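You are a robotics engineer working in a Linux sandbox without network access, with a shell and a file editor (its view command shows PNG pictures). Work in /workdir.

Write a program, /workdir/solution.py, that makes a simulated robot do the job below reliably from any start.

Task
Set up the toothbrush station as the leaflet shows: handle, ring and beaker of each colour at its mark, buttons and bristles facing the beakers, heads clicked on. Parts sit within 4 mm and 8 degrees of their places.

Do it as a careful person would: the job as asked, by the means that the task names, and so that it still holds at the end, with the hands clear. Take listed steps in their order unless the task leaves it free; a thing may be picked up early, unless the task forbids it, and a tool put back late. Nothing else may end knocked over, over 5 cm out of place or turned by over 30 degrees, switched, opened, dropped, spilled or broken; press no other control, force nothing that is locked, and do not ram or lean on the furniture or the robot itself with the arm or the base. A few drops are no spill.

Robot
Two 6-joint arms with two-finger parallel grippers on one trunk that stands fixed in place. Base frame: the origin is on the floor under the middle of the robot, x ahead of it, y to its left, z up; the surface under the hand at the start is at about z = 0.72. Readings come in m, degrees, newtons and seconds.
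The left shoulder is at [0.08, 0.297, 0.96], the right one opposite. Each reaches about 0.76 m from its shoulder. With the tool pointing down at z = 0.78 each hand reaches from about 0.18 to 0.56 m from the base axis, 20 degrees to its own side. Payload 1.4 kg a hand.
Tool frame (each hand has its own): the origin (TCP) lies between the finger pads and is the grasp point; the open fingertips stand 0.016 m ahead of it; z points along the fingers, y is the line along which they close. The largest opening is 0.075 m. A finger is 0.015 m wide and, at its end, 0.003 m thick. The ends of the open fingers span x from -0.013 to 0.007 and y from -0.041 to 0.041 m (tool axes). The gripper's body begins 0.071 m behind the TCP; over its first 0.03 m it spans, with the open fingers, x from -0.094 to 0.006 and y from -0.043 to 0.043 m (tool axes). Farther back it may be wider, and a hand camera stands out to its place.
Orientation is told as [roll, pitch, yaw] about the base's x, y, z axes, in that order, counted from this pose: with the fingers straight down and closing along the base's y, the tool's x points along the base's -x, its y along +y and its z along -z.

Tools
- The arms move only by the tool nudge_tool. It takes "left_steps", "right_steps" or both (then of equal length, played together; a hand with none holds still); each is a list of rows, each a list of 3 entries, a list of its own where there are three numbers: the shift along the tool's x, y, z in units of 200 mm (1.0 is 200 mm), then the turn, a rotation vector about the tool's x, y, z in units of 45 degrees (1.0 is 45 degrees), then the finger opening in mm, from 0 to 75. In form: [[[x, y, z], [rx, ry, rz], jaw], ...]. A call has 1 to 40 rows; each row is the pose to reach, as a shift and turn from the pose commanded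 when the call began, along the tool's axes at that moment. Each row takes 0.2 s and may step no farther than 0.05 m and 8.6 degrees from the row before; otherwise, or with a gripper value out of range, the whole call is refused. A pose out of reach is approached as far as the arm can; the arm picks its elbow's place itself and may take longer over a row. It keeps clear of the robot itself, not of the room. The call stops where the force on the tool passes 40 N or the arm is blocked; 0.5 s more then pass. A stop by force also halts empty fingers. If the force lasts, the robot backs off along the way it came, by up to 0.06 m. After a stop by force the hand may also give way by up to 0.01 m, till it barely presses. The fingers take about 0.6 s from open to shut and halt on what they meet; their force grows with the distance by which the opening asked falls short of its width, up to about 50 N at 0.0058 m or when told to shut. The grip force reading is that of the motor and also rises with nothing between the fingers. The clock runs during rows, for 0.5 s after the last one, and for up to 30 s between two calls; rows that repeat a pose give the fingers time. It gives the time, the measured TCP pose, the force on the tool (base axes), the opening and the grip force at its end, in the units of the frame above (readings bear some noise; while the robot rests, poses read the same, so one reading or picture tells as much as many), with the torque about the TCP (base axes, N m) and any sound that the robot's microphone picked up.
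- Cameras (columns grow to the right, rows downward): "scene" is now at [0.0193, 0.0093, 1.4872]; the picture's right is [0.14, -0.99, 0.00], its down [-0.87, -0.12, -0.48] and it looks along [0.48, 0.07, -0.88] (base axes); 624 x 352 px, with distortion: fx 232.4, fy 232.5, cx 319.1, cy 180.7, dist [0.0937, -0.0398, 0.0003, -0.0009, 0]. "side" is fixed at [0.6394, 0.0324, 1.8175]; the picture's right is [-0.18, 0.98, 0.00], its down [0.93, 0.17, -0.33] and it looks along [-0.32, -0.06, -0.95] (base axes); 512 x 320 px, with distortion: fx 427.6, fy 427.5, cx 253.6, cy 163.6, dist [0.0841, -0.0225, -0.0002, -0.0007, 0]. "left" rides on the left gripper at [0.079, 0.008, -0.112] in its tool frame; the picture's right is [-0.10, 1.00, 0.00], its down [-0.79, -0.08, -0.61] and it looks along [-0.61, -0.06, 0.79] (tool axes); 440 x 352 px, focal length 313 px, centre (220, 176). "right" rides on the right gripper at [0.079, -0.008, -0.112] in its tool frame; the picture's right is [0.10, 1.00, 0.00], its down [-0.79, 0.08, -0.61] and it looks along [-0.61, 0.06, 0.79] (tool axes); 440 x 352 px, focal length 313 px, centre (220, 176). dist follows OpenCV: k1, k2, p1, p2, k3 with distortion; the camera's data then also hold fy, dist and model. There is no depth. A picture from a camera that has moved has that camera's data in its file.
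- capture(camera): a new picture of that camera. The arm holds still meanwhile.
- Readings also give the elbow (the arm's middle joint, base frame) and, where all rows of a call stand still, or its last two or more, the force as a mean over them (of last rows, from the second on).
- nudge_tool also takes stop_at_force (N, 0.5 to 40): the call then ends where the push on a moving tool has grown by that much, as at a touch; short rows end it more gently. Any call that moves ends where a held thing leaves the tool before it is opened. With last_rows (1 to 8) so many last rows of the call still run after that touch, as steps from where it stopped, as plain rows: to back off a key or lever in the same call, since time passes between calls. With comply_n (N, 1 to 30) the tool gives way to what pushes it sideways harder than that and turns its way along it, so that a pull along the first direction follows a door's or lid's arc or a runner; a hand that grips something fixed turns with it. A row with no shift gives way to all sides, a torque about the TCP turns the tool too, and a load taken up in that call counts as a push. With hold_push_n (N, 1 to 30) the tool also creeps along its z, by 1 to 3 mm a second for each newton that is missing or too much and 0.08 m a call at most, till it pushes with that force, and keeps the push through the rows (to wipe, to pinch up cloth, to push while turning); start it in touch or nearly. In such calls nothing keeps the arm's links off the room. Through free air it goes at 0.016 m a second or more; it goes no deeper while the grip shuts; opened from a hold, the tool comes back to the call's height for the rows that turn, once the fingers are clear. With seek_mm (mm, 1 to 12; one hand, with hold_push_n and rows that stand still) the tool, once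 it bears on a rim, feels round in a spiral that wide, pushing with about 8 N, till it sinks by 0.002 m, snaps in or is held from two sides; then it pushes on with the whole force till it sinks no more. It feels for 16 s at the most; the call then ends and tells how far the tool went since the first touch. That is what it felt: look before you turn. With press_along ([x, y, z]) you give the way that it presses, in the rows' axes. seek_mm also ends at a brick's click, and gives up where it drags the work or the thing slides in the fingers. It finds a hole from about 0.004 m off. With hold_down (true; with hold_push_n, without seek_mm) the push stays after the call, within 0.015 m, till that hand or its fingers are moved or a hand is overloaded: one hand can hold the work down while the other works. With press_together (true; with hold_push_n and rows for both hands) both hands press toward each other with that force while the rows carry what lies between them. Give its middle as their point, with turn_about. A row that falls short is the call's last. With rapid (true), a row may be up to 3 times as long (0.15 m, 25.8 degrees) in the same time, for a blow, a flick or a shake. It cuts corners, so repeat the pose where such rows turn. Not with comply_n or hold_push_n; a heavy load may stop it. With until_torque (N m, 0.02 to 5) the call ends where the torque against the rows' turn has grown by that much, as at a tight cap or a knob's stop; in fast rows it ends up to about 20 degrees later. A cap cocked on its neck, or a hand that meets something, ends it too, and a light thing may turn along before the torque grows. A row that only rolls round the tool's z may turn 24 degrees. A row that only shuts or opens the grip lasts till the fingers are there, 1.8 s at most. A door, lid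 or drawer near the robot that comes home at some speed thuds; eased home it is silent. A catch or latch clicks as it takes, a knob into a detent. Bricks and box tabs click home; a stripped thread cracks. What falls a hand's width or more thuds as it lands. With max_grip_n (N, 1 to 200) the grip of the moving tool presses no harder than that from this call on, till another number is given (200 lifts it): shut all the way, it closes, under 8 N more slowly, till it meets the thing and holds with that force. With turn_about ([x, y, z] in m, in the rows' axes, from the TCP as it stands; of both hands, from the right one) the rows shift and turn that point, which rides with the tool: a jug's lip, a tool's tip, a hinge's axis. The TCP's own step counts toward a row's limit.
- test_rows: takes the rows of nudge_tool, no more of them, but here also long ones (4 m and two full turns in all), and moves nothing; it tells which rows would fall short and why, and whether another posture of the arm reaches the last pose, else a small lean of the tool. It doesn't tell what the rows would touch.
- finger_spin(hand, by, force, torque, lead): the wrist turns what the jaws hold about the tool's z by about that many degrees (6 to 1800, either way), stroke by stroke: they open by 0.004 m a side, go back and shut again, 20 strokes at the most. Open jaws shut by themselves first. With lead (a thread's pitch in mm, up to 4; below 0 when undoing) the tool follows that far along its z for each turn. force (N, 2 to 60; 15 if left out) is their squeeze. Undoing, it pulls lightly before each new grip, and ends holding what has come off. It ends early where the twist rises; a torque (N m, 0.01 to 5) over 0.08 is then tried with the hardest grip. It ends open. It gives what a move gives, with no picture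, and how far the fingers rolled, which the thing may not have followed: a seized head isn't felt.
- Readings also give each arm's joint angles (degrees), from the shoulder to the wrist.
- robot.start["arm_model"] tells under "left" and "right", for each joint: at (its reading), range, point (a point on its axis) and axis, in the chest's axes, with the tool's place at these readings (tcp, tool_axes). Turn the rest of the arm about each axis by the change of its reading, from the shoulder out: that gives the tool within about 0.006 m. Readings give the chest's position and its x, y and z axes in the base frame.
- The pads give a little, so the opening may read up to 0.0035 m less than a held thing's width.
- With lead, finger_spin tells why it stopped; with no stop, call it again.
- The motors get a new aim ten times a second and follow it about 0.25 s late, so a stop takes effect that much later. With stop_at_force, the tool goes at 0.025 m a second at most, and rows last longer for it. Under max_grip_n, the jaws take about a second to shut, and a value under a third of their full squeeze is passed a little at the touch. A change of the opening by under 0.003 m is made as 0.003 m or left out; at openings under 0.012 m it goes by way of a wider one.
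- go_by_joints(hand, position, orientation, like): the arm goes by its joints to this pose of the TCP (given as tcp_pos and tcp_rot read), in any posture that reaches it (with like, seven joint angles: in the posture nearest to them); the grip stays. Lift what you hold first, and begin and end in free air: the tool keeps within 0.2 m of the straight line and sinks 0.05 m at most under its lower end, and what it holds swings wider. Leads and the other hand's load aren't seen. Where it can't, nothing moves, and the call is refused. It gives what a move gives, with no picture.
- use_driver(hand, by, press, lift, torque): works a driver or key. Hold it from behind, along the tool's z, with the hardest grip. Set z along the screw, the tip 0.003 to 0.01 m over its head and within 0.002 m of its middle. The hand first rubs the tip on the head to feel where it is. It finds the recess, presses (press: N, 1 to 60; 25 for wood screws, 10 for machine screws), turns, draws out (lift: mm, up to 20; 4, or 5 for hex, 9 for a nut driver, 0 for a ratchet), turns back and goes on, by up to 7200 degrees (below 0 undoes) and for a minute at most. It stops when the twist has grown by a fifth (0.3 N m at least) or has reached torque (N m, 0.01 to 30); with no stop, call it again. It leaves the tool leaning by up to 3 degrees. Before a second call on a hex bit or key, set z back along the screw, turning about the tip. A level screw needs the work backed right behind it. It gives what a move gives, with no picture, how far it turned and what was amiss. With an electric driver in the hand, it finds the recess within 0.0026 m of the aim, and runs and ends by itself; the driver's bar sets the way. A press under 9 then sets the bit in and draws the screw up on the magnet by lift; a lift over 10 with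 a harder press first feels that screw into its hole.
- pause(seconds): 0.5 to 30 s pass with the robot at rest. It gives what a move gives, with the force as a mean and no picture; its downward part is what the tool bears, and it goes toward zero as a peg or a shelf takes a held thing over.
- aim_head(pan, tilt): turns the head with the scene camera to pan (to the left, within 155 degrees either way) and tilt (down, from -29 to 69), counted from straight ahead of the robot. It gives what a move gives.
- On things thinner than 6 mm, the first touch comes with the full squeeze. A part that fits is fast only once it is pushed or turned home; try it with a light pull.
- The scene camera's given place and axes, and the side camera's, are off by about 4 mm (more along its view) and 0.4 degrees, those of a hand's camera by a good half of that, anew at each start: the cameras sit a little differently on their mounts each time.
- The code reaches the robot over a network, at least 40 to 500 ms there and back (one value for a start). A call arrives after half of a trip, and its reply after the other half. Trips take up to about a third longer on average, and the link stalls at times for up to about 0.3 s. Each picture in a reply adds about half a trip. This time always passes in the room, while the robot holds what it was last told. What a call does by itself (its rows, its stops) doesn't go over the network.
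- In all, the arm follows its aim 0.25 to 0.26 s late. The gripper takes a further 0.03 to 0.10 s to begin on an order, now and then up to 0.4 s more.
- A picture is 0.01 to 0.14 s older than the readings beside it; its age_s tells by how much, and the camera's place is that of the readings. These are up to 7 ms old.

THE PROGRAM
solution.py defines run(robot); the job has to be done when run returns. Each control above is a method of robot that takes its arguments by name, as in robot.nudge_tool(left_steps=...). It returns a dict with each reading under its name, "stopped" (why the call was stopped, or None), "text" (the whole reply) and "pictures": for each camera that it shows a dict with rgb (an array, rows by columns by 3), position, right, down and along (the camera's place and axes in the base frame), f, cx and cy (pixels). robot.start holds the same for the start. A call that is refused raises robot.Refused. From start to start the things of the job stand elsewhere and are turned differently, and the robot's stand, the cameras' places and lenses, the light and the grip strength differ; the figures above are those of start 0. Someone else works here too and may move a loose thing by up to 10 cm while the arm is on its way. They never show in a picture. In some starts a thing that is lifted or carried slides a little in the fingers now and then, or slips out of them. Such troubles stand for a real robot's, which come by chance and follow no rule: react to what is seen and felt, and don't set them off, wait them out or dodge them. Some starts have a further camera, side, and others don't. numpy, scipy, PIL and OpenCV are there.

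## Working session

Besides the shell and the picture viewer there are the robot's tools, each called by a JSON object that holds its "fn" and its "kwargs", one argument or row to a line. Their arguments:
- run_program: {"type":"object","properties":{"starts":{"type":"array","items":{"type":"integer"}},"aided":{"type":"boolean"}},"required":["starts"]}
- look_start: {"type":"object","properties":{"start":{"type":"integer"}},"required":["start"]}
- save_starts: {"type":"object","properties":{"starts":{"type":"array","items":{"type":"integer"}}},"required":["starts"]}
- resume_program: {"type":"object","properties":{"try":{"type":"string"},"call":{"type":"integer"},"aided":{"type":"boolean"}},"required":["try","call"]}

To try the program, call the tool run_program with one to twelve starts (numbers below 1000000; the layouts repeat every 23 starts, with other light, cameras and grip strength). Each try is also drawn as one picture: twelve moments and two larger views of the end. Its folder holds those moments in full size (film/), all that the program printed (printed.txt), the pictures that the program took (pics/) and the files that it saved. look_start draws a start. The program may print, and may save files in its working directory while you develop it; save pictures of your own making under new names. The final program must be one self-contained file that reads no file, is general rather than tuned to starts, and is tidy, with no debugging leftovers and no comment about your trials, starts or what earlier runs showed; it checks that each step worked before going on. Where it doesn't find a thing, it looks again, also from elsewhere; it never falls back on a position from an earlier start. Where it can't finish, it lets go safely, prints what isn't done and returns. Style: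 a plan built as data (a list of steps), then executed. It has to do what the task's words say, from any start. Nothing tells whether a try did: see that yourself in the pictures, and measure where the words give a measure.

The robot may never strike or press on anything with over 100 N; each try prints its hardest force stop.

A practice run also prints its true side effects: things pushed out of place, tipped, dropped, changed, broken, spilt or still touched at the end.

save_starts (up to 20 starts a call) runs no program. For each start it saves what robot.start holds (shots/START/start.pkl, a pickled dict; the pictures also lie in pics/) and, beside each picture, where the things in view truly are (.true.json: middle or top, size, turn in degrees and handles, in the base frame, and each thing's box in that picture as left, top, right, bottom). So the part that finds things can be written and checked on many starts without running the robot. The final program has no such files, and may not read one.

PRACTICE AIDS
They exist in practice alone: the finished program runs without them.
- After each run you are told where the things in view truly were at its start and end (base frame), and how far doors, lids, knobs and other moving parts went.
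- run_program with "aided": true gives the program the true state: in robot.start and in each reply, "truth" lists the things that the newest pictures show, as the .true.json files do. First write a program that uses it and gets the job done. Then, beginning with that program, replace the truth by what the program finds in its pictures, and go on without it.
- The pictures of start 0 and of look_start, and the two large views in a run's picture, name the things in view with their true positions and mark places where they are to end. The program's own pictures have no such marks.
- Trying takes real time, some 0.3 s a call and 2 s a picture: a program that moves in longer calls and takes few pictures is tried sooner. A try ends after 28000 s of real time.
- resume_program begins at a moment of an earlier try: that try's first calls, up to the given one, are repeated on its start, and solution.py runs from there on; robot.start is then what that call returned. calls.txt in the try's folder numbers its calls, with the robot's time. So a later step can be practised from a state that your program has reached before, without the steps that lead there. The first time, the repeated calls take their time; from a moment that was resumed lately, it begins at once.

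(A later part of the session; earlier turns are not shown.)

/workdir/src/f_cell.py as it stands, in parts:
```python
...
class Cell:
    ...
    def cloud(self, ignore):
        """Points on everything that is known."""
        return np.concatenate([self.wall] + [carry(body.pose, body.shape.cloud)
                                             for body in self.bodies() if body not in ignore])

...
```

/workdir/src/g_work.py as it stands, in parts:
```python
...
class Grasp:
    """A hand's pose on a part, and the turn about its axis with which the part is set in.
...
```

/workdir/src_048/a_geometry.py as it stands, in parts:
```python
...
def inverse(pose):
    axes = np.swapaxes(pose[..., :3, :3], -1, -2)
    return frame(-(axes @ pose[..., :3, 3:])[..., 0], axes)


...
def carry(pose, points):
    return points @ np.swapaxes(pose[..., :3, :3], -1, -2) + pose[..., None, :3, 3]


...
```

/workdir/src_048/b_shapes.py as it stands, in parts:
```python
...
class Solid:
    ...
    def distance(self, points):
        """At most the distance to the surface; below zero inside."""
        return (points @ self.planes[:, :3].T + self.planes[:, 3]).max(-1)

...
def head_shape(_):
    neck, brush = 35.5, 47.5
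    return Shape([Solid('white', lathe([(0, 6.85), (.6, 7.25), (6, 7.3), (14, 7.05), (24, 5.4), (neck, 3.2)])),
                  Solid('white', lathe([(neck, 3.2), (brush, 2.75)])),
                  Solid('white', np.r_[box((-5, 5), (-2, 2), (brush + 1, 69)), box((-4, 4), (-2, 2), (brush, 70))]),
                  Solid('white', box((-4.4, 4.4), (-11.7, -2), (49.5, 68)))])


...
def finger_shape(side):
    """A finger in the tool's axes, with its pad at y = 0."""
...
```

View /workdir/v/a.png

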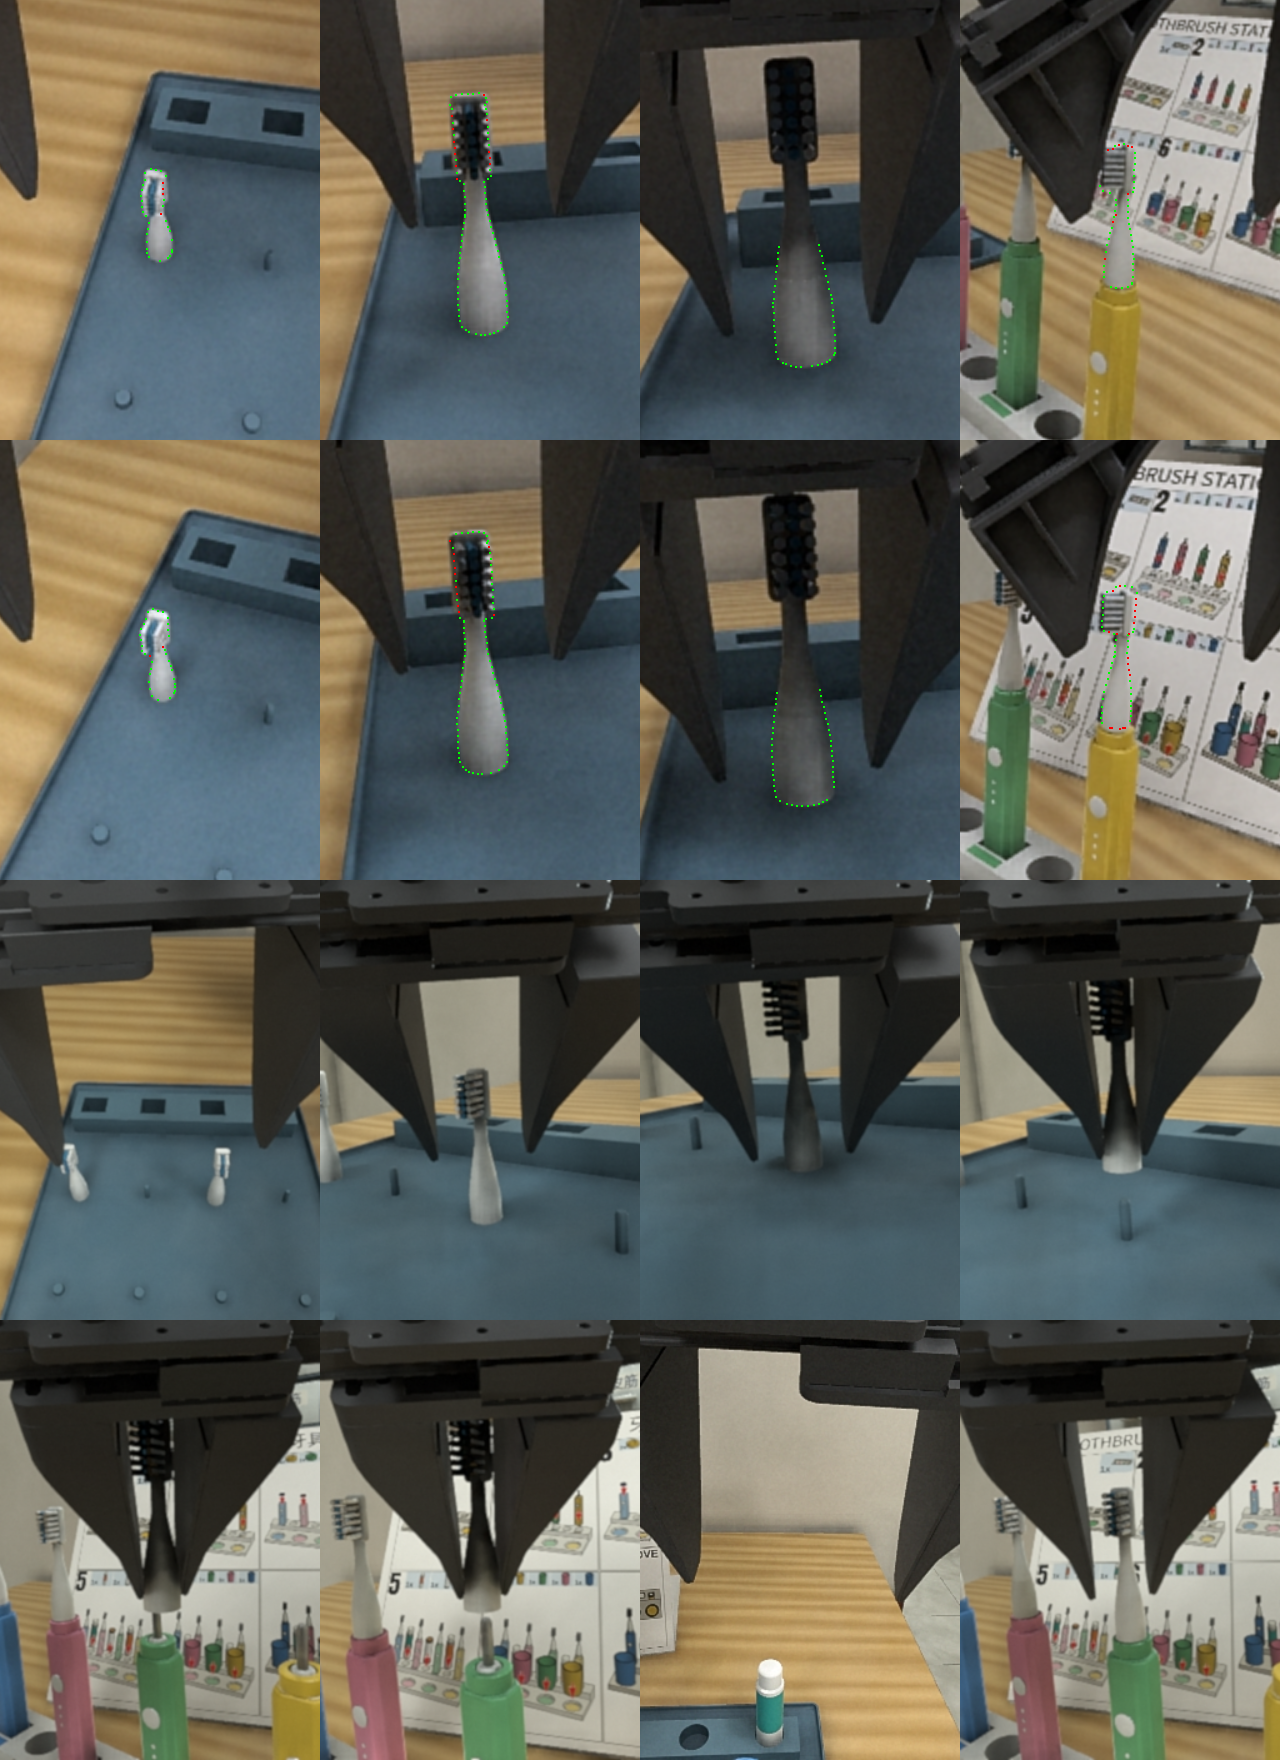

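```bash
cd /workdir; sed -n '/^def finger_shape/,/^def palm_shape/p' src/b_shapes.py; grep -n -A6 "^def hand_pose" src/*.py; cat > t87.py <<'EOF'
from dev import *
import re, collections
class P: kind='head'; shape=head_shape(0)
brush=P.shape.cloud[P.shape.cloud[:,2]>46]
for tilt in (28,36,44,52,60):
    row=[]
    for yaw in range(50,131,10):
        g=Grasp(P,16,tilt,yaw); pts=carry(inverse(g.local),brush)
        row.append(min(s.distance(pts-[0,side*13.4/2,0]).min() for side in (1,-1) for s in finger_shape(side).solids))
    print(tilt,np.round(row,1))
C=collections.Counter()
for f in glob.glob('runs/04[2-7]_*/say.txt'):
    cur=''
    for l in open(f):
        if l.startswith('=='): cur=l
        if l.startswith('   grasp') and ' head' in cur: w=l.split(); C[cur.split()[4],int(float(w[2])),int(float(w[3]))]+=1
for c in ('blue','pink','green','yellow'): print(c,sorted(((k[1],k[2]),v) for k,v in C.items() if k[0]==c))
EOF
python3 t87.py
```

```text
def finger_shape(side):
    """A finger in the tool's axes, with its pad at y = 0."""
    tip = [(6.2, 0, 14.4), (6.3, 3.2, 14.4), (-5, 0, 14.6), (-5.25, 1.9, 14.6)]
    kink = [(6.6, .2, -7.5), (4.9, 7.6, -7.5), (-23.8, .3, -7.5), (-25.9, 4.5, -7.5)]
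    knee = [(6.8, 3.9, -45), (5.4, 22.4, -45), (-55.9, 2.45, -45), (-56.2, 23.2, -45)]
    root = [(6.6, 24, -53), *box((-72, 9), (4, 24), (-66,))]
    return Shape([Solid(colour, np.array(points) * [1, side, 1]) for colour, points in
                  (('dark', tip + kink), ('dark', kink + knee), (None, knee + root))])


def camera_mount(side):
    along, right = unit(np.array([-.6088, -.060 * side, .791])), np.array([-.098 * side, .9952, 0])
    down = unit(np.cross(along, right))
    return frame((79.5, 7.8 * side, -112), np.c_[np.cross(down, along), down, along])


def palm_shape(side):
src/a_geometry.py:123:def hand_pose(position, yaw, tilt):
src/a_geometry.py-124-    """The tool with its fingers tilted from straight down toward the direction yaw."""
src/a_geometry.py-125-    return frame(position) @ turn(yaw) @ turn(tilt, (0, -1, 0)) @ FINGERS_DOWN
src/a_geometry.py-126-
src/a_geometry.py-127-
src/a_geometry.py-128-def solve_arm(side, tool):
src/a_geometry.py-129-    """Joint angles, points on the joints' axes and those axes; side is 1 left and -1 right."""
28 [-2.6 -1.3  0.3  2.2  3.2  2.6  0.8 -0.8 -2.1]
36 [-2.9 -1.6  0.1  1.9  2.9  2.3  0.5 -1.1 -2.5]
44 [-3.1 -1.8 -0.2  1.7  2.7  2.   0.1 -1.5 -2.9]
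52 [-3.3 -2.  -0.4  1.4  2.5  1.7 -0.2 -1.7 -3. ]
60 [-2.9 -2.1 -0.6  1.3  2.9  1.5 -0.4 -1.9 -0.7]
blue [((28, 50), 1), ((28, 80), 1), ((28, 100), 1), ((36, 90), 21), ((36, 100), 7), ((36, 110), 6), ((36, 120), 1), ((36, 130), 5), ((44, 70), 1)]
pink [((28, 90), 1), ((28, 100), 2), ((36, 80), 1), ((36, 90), 21), ((36, 100), 8), ((36, 110), 4), ((36, 120), 3), ((36, 130), 3), ((44, 70), 1)]
green [((28, 90), 3), ((28, 100), 3), ((36, 60), 1), ((36, 70), 1), ((36, 80), 6), ((36, 90), 11), ((36, 100), 10), ((36, 110), 6), ((36, 120), 1)]
yellow [((36, 50), 2), ((36, 60), 6), ((36, 70), 3), ((36, 80), 2), ((36, 90), 9), ((36, 100), 4), ((44, 80), 3), ((44, 90), 13), ((44, 100), 2)]
```

```bash
cd /workdir; ls src; wc -l src/* solution.py; grep -n "square_up" -n src/*; grep -n "def plan_grasp" -A75 src/g_work.py
```

```text
a_geometry.py
b_shapes.py
c_belief.py
d_vision.py
e_arm.py
f_cell.py
g_work.py
h_base.py
i_plan.py
   172 src/a_geometry.py
   187 src/b_shapes.py
   162 src/c_belief.py
   328 src/d_vision.py
   318 src/e_arm.py
   337 src/f_cell.py
   574 src/g_work.py
   145 src/h_base.py
   160 src/i_plan.py
  2354 solution.py
  4737 total
src/f_cell.py:223:            self.square_up(part)
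src/f_cell.py:240:    def square_up(self, part):
src/f_cell.py:337:            self.square_up(part)
67:def plan_grasp(cell, arm, part, seat):
68-    """The grasp that leaves the most room both where the part stands and at a seat, or None."""
69-    kind, start = KINDS[part.kind], upright(part.pose)
70-    holder, width = holder_of(cell, part)[0], kind.grip.width
71-    yaws = {'handle': np.array([90.]), 'head': np.arange(50., 131, 10)}.get(
72-        part.kind, np.arange(0., 360, 10) - heading(start))
73-    groups = [[k] for k in range(len(yaws))] if part.has_front else [list(range(len(yaws)))]
74-    ignore = (part, holder, cell.part('ring', part.colour)) if holder is not cell.base else (part,)
75-    whims, best = 3 * cell.whim(len(yaws)), (None, -np.inf)
76-    for rank, (height, tilt) in enumerate(itertools.product(kind.grip.heights, kind.grip.tilts)):
77-        if 12 - rank * .7 < best[1]:
78-            break
79-        grasps = [Grasp(part, height, tilt, yaw) for yaw in yaws]
80-        tools, opening = np.array([grasp.local for grasp in grasps]), grasps[0].opening
81-        taking = start @ np.stack([backed_off(tools, APPROACH), backed_off(tools, 8), tools, tools, tools,
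82-                                   shift(z=30) @ tools], 1)
83-        jaws = np.array([opening, opening, opening, (opening + width) / 2, width, width])
84-        setting = seat @ np.stack([tools, backed_off(tools, 25), backed_off(tools, APPROACH),
85-                                   shift(z=kind.rims[0] + 8) @ tools], 1)
86-        in_hand = carry(inverse(tools[0]), part.shape.cloud)
87-        if min(solid.distance(in_hand).min() for solid in arm.palm.shape.solids) < 4:
88-            continue
89-        for group in groups:
90-            take, first = best_of(arm, taking[group], jaws, (part,), whims[group], kind.grip.room,
91-                                  in_sight=landmarks(part))
92-            put, second = best_of(arm, setting[group], width + LETTING_GO, ignore,
93-                                  -abs(wrap(yaws[group] - 90)) / 40, 6, -1.5)
94-            if take is not None and put is not None and min(first, second) - rank * .7 > best[1]:
95-                grasp = grasps[group[take]]
96-                grasp.twist = yaws[group[put]] - grasp.yaw
97-                best = grasp, min(first, second) - rank * .7
98-    return best[0]
99-
100-
101-def pose_on(part, local):
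102-    """A function that gives a hand's pose on a standing part, as the part's estimate improves."""
103-    facing = heading(part.pose)
104-
105-    def goal():
106-        pose = upright(part.pose) if part.kind == 'ring' else part.pose
107-        return (pose if part.has_front else pose @ turn(facing - heading(pose))) @ local
108-    return goal
109-
110-
111-def come_near(cell, arm, part, goal, jaw):
112-    """Brings the hand in front of its goal on a part, and makes sure that the part is there."""
113-    place, tray = part.pose[:3, 3], cell.trays[:part.kind in ('ring', 'head')]
114-    arm.travel(backed_off(goal(), APPROACH), jaw)
115-    if not cell.look(arm, *tray, part)[part] or np.linalg.norm(part.pose[:3, 3] - place) > 12:
116-        part.known = False
117-        raise Trouble(f'the {part.name} is no longer where it was')
118-
119-
120-def withdraw(arm, reason):
121-    """Draws the open hand back from a part that it cannot take."""
122-    arm.move(backed_off(arm.pose, APPROACH), pace=8)
123-    raise Trouble(reason)
124-
125-
126-def feel_height(arm, part, start, level, depths):
127-    """Lowers the fingertips onto a surface at level over the part's foot, which tells its height."""
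128-    def tips():
129-        corners = np.concatenate([carry(finger.pose, finger.shape.corners) for finger in arm.fingers])
130-        return corners[:, 2].min() - part.pose[2, 3] - level + TOUCH_GIVE
131-
132-    arm.settle(start)
133-    above = arm.pose
134-    for depth in tips() + np.array(depths):
135-        arm.creep(arm.command_for(shift(z=-depth) @ above))
136-        say('   felt', round(tips(), 1), 'lag', round(arm.pose[2, 3] - above[2, 3] + depth, 1))
137-        if arm.pose[2, 3] > above[2, 3] - depth + 2.5:
138-            part.assume(arm.tool, shift(z=tips()) @ part.pose, sigmas(np.inf, np.inf, np.inf, .5))
139-            break
140-    arm.creep(arm.command_for(above), pace=3)
141-
142-
```

```bash
cd /workdir; cat src/f_cell.py
```

```text
# ---------------------------------------------------------------------------- the work cell

SEARCH_X, SEARCH_Y = (180, 820), (-620, 620)
MAP_CELL = 5.
STANDING, ASKEW = spread(sigmas(.7, 25, 6, 2.5)), spread(sigmas(4, 0, 2.5, 1.5))
SLIGHT = spread(sigmas(.3, .3, .4, .4))
SLIDES, SWINGS = (0, 12, 24, 36, 48, -12), (0, -14, 14, -28, 28)

Grip = collections.namedtuple('Grip', 'width opening squeeze pad heights tilts room')
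Grip.__doc__ = """The point pad (tool x and z) takes the part's axis at one of the heights, with one
of the tilts. The fingers come opened by opening beyond the part's width, and like that much room."""

Kind = collections.namedtuple('Kind', 'shape hand racked rims lean grip')
Kind.__doc__ = """hand is 0 for the left and 1 for the right, and racked the height up to which a rack
hides the part. On the way down to its seat it has to pass the rims, tipped by lean (degrees toward
x and y)."""

KINDS = {
    'handle': Kind(handle_shape, 0, 22, (24,), (-4, -4),
                   Grip(23.6, 20, 45, (-4, 4), (72, 78, 66), (34, 40, 46, 52), 6)),
    'ring': Kind(ring_shape, 0, 0, (27, 8.5), (0, 0),
                 Grip(18.2, 12, 25, (3, 14.4), (3,), (20, 28, 36, 12, 44, 4, -6, -18), 3)),
    'head': Kind(head_shape, 0, 0, (18,), (0, 0),
                 Grip(13.4, 20, 45, (-2, 7), (16,), (36, 44, 52, 28, 60), 6)),
    'dispenser': Kind(dispenser_shape, 1, 22, (24,), (0, -5),
                      Grip(21.7, 18, 45, (-3, 7), (97,), (56, 62, 68, 74), 6)),
    'timer': Kind(timer_shape, 1, 14, (24,), (0, -5),
                  Grip(25.3, 18, 30, (-3, 8.5), (72,), (62, 68, 56, 74, 80), 6)),
    'beaker': Kind(beaker_shape, 1, 0, (6,), (0, 0),
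                   Grip(52.3, 22, 25, (-5, 2), (58, 50), (40, 48, 32, 56, 24), 6)),
}


class Part(Body):
    """A part of the station; it is known once it has been found in a picture."""

    def __init__(self, belief, kind, colour, shape):
        super().__init__(belief, None, np.eye(4), np.zeros(6), shape, f'{colour} {kind}'.strip())
        self.kind, self.colour = kind, colour
        self.known, self.placed = False, False
        self.has_front = kind in ('base', 'tray', 'handle', 'head')

    @property
    def sunk(self):
        """Up to this height a rack may hide the part."""
        return KINDS[self.kind].racked or -np.inf if self.kind in KINDS and not self.parent else -np.inf


def held_opposite(view, body):
    """If a body is a part in the hand opposite to the camera."""
    return isinstance(body, Part) and isinstance(body.parent, Tool) and body.parent is not view.camera.parent


def may_slide(body):
    """If a body is a held part that is long enough to slide in the fingers without leaving them."""
    return (isinstance(body, Part) and isinstance(body.parent, Tool)
            and body.kind in ('handle', 'dispenser', 'timer', 'beaker'))


class Cell:
    """The robot and what it knows of the table."""

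    def __init__(self, robot):
        self.robot, self.belief, self.attempt = robot, Belief(), 0
        self.time = 0
        self.arms = [Arm(self, 'left'), Arm(self, 'right')]
        self.base = Part(self.belief, 'base', '', base_shape())
        colours = dict(dispenser=('mint', 'orange'), timer=('sand',))
        self.parts = [Part(self.belief, name, colour, kind.shape(colour))
                      for name, kind in KINDS.items() for colour in colours.get(name, BRUSH_COLOURS)]
        self.trays = [Part(self.belief, 'tray', arm.name, tray_shape(hand))
                      for hand, arm in enumerate(self.arms)]
        self.trunk, self.snaps = Fixture(self.belief, None, np.eye(4), trunk_shape(), 'trunk'), 0
        self.view, self.first_view = None, None
        self.map_axes = [np.arange(*span, MAP_CELL) for span in (SEARCH_X, SEARCH_Y)]
        self.room = np.zeros([len(axis) for axis in self.map_axes])
        self.places, self.wall, self.brink = np.zeros((0, 3)), np.zeros((0, 3)), np.zeros((0, 2))

    def part(self, kind, colour):
        return next(part for part in self.parts if (part.kind, part.colour) == (kind, colour))

    def station(self):
        """The base, with the handles and beakers that show where it is when it is shaded or covered."""
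        return [self.base] + [part for part in self.parts if part.kind in ('handle', 'beaker') and part.placed]

    def waiting(self, arm):
        """The parts that this hand has still to set in."""
        return [part for part in self.parts if self.arms[KINDS[part.kind].hand] is arm and not part.placed]

    def bodies(self):
        grippers = [body for arm in self.arms for body in (arm.palm, *arm.fingers)]
        return [part for part in (self.base, *self.trays, *self.parts) if part.known] + grippers

    def cloud(self, ignore):
        """Points on everything that is known."""
        return np.concatenate([self.wall] + [carry(body.pose, body.shape.cloud)
                                             for body in self.bodies() if body not in ignore])

    def call(self, control, **arguments):
        reply = getattr(self.robot, control)(**arguments)
        for arm in self.arms:
            arm.take(reply)
        self.time = reply['time_s']
        self.snaps += 'snap' in reply['text'] or 'click' in reply['text']
        return reply

    def whim(self, count):
        """Random costs that make a repeated attempt choose other poses than the one before."""
        return np.random.default_rng(self.attempt).normal(size=count) * .6 * (self.attempt > 0)

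    # -- looking

    def fit(self, view, body, extra):
        """Fits a body to a picture; where its place is vague, from where its colours agree best."""
        doubt = body.doubt(view.camera) + extra
        distance = np.linalg.norm(body.pose[:3, 3] - view.camera.pose[:3, 3])
        spacing = 1.5 if held_opposite(view, body) and body.shape.high[0] < 10 else 3.
        if np.sqrt(np.trace(doubt[3:, 3:])) * view.focal / distance <= 2.5:
            return view.track(body, np.zeros(6), doubt, spacing)
        fit = view.track(body, view.search(body, doubt), doubt, spacing)
        plain = view.track(body, np.zeros(6), doubt, spacing) if fit.share < .8 else fit
        return plain if plain.share > fit.share and plain.count >= .8 * fit.count else fit

    def observe(self, view, body, leeway=None):
        """Measures a body in a picture: True if seen, False if missing, None if out of sight.

        leeway is the covariance of a motion that may have happened unnoticed.
        """
        fit = self.fit(view, body, SLIGHT)
        least = 100 if body in (self.base, *self.trays) else 12
        needed = 28 if held_opposite(view, body) and body.shape.high[0] >= 10 else 1.5 * least
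        if leeway is not None and (fit.share < .7 or fit.surprise > 16):
            loose = self.fit(view, body, leeway + SLIGHT)
            gain = loose.share - fit.share
            if (loose.count >= max(needed, .6 * fit.count) and loose.share > .75
                    and loose.surprise < 20 and (gain > .2 or fit.surprise > 16 and gain > -.03)):
                body.loosen(leeway)
                fit = loose
        if fit.count >= least and fit.share < .8 and may_slide(body):
            fit = self.trace_slide(view, body, fit)
        if fit.count < least:
            return None
        if fit.share < .6 or fit.surprise > 40:
            return False
        self.belief.fuse(body.against(view.camera), fit.information, fit.pull)
        return True

    def trace_slide(self, view, part, fit):
        """Moves a held part to where it has slid or swung in the fingers, if it has; gives the fit there."""
        held = best = part.local
        to_beat = max(1.12 * fit.count * fit.share + 8, 22)
        for angle, depth in itertools.product(SWINGS, SLIDES):
            if angle and depth == 0 and fit.share > .6:
                break
            part.local = turn(angle, (0, 1, 0)) @ held @ shift(z=-depth)
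            other = self.fit(view, part, self.leeway(part) + SLIGHT)
            if other.share > .7 and other.surprise < 20 and other.count * other.share > to_beat:
                best, fit, to_beat = part.local @ motion(other.small), other, other.count * other.share
        part.local = best
        if best is held:
            return fit
        say('   slid', part.name, between(held, best) / ([DEG] * 3 + [1] * 3))
        part.loosen(self.leeway(part))
        return view.track(part, np.zeros(6), part.doubt(view.camera) + SLIGHT)

    def is_gone(self, view, part):
        """If a picture shows the place of a part without it."""
        fit = self.fit(view, part, SLIGHT)
        return fit.count >= 12 and (fit.share < .55 or fit.surprise > 40)

    def leeway(self, part):
        """The covariance of what may happen to a part between two looks."""
        if isinstance(part, Fixture):
            return None
        if isinstance(part.parent, Tool):
            return spread(sigmas(0, 0, 0, 4)) + spread(np.array([.3 * DEG, 6 * DEG, .3 * DEG, 2, .1, 2]),
                                                       inverse(part.local))
        if part is self.base and len(self.station()) > 1:
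            return spread(sigmas(.1, .5, 1.2, .2))
        if part in (self.base, *self.trays):
            return spread(sigmas(.1, 4, 8, .2))
        return spread(sigmas(1.5, .3, .3, 1) if part.placed else sigmas(1, 12, 6, 2))

    def look(self, arm, *parts):
        """Takes a picture and measures the base and the parts; tells for each if it was seen."""
        self.view = view = arm.capture()
        if self.base.known and not arm.balanced:
            around = grid(np.arange(-160, 161, 5), np.arange(-75, 76, 5), (PLATE_TOP,))
            arm.white = arm.white * view.whiten(view.project(self.base.pose, around), .25)
            pose = self.base.pose @ motion(view.search(self.base, self.base.doubt(view.camera)))
            arm.white = arm.white * view.balance(self.base, pose)
        seen = {part: self.observe(view, part, self.leeway(part)) if part.known else None
                for part in dict.fromkeys((self.base, *parts))}
        arm.balanced |= bool(seen[self.base])
        return seen

    def detect(self, view, part, earlier=()):
        """Searches a whole picture for a part that stands on the table or on a tray.

        Earlier views help to tell it from look-alikes; they have to be from after it was last moved.
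        At the leaflet, whose print may pass for a part, only a very good match counts.
        """
        places = self.places[view.within(view.project(shift(z=part.shape.centre[2]), self.places), 0)]
        poses, best = frame(places) @ turn(-90), (0, None)
        merit = view.promise(part, poses)
        poses, merit = poses[merit > .1], merit[merit > .1]
        for other in earlier if len(poses) else ():
            merit += .6 * other.promise(part, poses)
        for pose, promise in peaks(poses, merit, 3):
            part.restart(None, pose, STANDING)
            fit = self.fit(view, part, 0)
            pose = pose @ motion(fit.small)
            agreement = view.scores(part, pose, pose[None])[0]
            telling = agreement > .3 or promise > .35 and fit.count * fit.share > 45
            score = fit.share + agreement + promise
            printed = score < 1.7 and np.any(np.linalg.norm(self.wall[:, :2] - pose[:2, 3], axis=1) < 25)
            if fit.count >= 12 and fit.share > .6 and telling and not printed:
                best = max(best, (score, pose), key=lambda pair: pair[0])
        if best[0]:
            part.restart(None, upright(best[1]), STANDING)
            self.stand(part)
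            part.known = bool(self.observe(view, part))
            self.square_up(part)
            view.bodies, view.maps = self.bodies(), {}
        return part.known

    def beside_tray(self, part):
        tray = self.trays[KINDS[part.kind].hand]
        return tray.known and any(abs(inverse(tray.pose) @ part.pose)[:2, 3] - 4 > TRAY_HALF)

    def stand(self, part):
        """Takes in that a part stands upright on the table or on its tray, or else askew on the base."""
        pose, beside = upright(part.pose), self.beside_tray(part)
        if all(abs(inverse(self.base.pose) @ pose)[:2, 3] < BASE_HALF):
            part.restart(None, shift(z=TABLE + PLATE_TOP - 2 - pose[2, 3]) @ pose, STANDING + ASKEW)
            return
        pose[2, 3] = TABLE if beside else TABLE + TRAY_FLOOR - (part.kind == 'ring')
        part.assume(None, pose, sigmas(.7, np.inf, np.inf, 1. if beside else 2.5))

    def square_up(self, part):
        """Takes in that a handle in its rack faces as the tray does, which is far easier to measure."""
        tray = self.trays[0]
        if (part.kind == 'handle' and tray.known and not self.beside_tray(part)
                and abs((inverse(tray.pose) @ part.pose)[1, 3] - RACK_Y[0]) < 12):
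            part.loosen(spread(sigmas(0, 25, 0, 0)))
            part.assume(tray, part.pose @ turn(heading(tray.pose) - heading(part.pose)),
                        sigmas(np.inf, 1.5, np.inf, np.inf))

    def chart(self, view):
        """Maps the leaflet at the back, the places before it, the free room round them and the near brink."""
        wood = np.float32(likeness(view.rgb, 'wood') > .4)
        view.paint(wood, self.base.pose, Solid(None, box(*np.c_[self.base.shape.low - 8,
                                                                self.base.shape.high + 8])), 1)
        bare = pick_pixels(wood, view.project(np.eye(4), grid(*self.map_axes, (TABLE,))))
        bare = cv2.medianBlur(np.uint8(bare > .5).reshape(self.room.shape), 3)
        xs, ys = self.map_axes
        farthest = (bare * xs[:, None]).max(0)
        self.wall = np.array([(x + 10, y, z) for x, y in zip(farthest[::2], ys[::2])
                              for z in TABLE + np.arange(0, 300, 15) if x > 500]).reshape(-1, 3)
        self.places = grid(xs, ys, (TABLE + 4,))[((xs[:, None] < farthest + 20) | (farthest <= 500)).ravel()]
        self.brink = np.c_[median_filter(np.where(bare, xs[:, None], xs[-1]).min(0), 25), ys]
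        free = bare | (xs[:, None] < np.median(self.brink[:, 0]) + 15)
        self.room = MAP_CELL * np.clip(cv2.distanceTransform(free, cv2.DIST_L2, 5)
                                       - cv2.distanceTransform(1 - free, cv2.DIST_L2, 5), -len(ys), len(ys))
        self.first_view = view.frozen()

    def room_at(self, points):
        cells = (points[..., :2] - [SEARCH_X[0], SEARCH_Y[0]]) / MAP_CELL
        return pick_pixels(self.room, cells[..., ::-1], cv2.BORDER_REPLICATE)

    # -- searching

    def overview(self, pan=0., tilt=60.):
        """Finds the base roughly with the head's camera, and charts the table."""
        for arm in self.arms:
            arm.park()
        self.call('aim_head', pan=pan, tilt=tilt)
        picture = self.robot.capture(camera='scene')['pictures']['scene']
        view = View(picture, Fixture(self.belief, None, picture_pose(picture)), WHITE, [])
        places = grid(np.arange(240, 700, 10), np.arange(-300, 300, 10), (TABLE,))
        view.whiten(view.project(np.eye(4), places[(places[:, 0] > 330) & (places[:, 0] < 600)]), .06)
        poses = (frame(places)[:, None] @ turn(np.arange(0, 360, 8))).reshape(-1, 4, 4)
        self.base.known = False
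        for pose, _ in peaks(poses, view.promise(self.base, poses), 1):
            self.base.restart(None, pose, spread(sigmas(.1, 5, 8, .5)))
            pose = pose @ motion(view.search(self.base, self.base.doubt(None)))
            self.base.restart(None, frame((*pose[:2, 3], TABLE)) @ turn(heading(pose)),
                              spread(sigmas(.1, 3, 7, .5)))
            self.base.known = True
            view.balance(self.base, self.base.pose)
            self.chart(view)
        return view

    def view_from_above(self, arm, point, swing=0., distance=340.):
        """Brings a hand's camera high over a point; swing turns it off the arm's own bearing."""
        outward = np.degrees(np.arctan2(point[1] - SHOULDER[1] * arm.side, point[0] - SHOULDER[0]))
        return arm.visit(arm.vantages(
            np.array([point]), (distance, distance + 40), (45, 55, 65, 75, 85),
            lambda bearing, far, elevation: abs(wrap(bearing - outward - swing)) / 40
            + abs(elevation - 55) / 30 + far / 100, self.bodies()))

    def measure_base(self, arm, swings):
        """Looks at the base and at the hand's own fingers, which calibrates that arm."""
        seen = False
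        for swing in swings:
            if self.view_from_above(arm, self.base.pose[:3, 3], swing * arm.side, 320.):
                look = self.look(arm, *self.station(), *arm.fingers)
                seen |= any(look[body] for body in self.station())
        return seen

    def search(self, arm, parts, spots, earlier=()):
        """Looks at one spot after another till all of the parts are found."""
        for x, y in spots:
            if all(part.known for part in parts):
                break
            if self.view_from_above(arm, np.array([x, y, TABLE + 30])):
                self.look(arm, *parts)
                for part in parts:
                    if not part.known:
                        self.detect(self.view, part, earlier)
                earlier += (self.view.frozen(),)
        return all(part.known for part in parts)

    def measure_tray(self, hand):
        """Places a tray by the parts in its rack, then measures it with all that lies on it."""
        arm, tray = self.arms[hand], self.trays[hand]
        parts = self.waiting(arm)
        racked = [part.pose[:2, 3] for part in parts if part.kind in ('handle', 'dispenser')]
        tray.restart(None, shift(*np.mean(racked, 0), TABLE) @ turn(-90) @ shift(0, -RACK_Y[hand]),
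                     spread(sigmas(.5, 2, 5, 2)))
        tray.known = True
        if self.view_from_above(arm, carry(tray.pose, np.array([[0., -70, 0]]))[0]):
            tray.known = self.look(arm, tray, *parts)[tray] is not False
        for part in [part for part in parts if part.known]:
            if self.beside_tray(part):
                self.stand(part)
            self.square_up(part)
```

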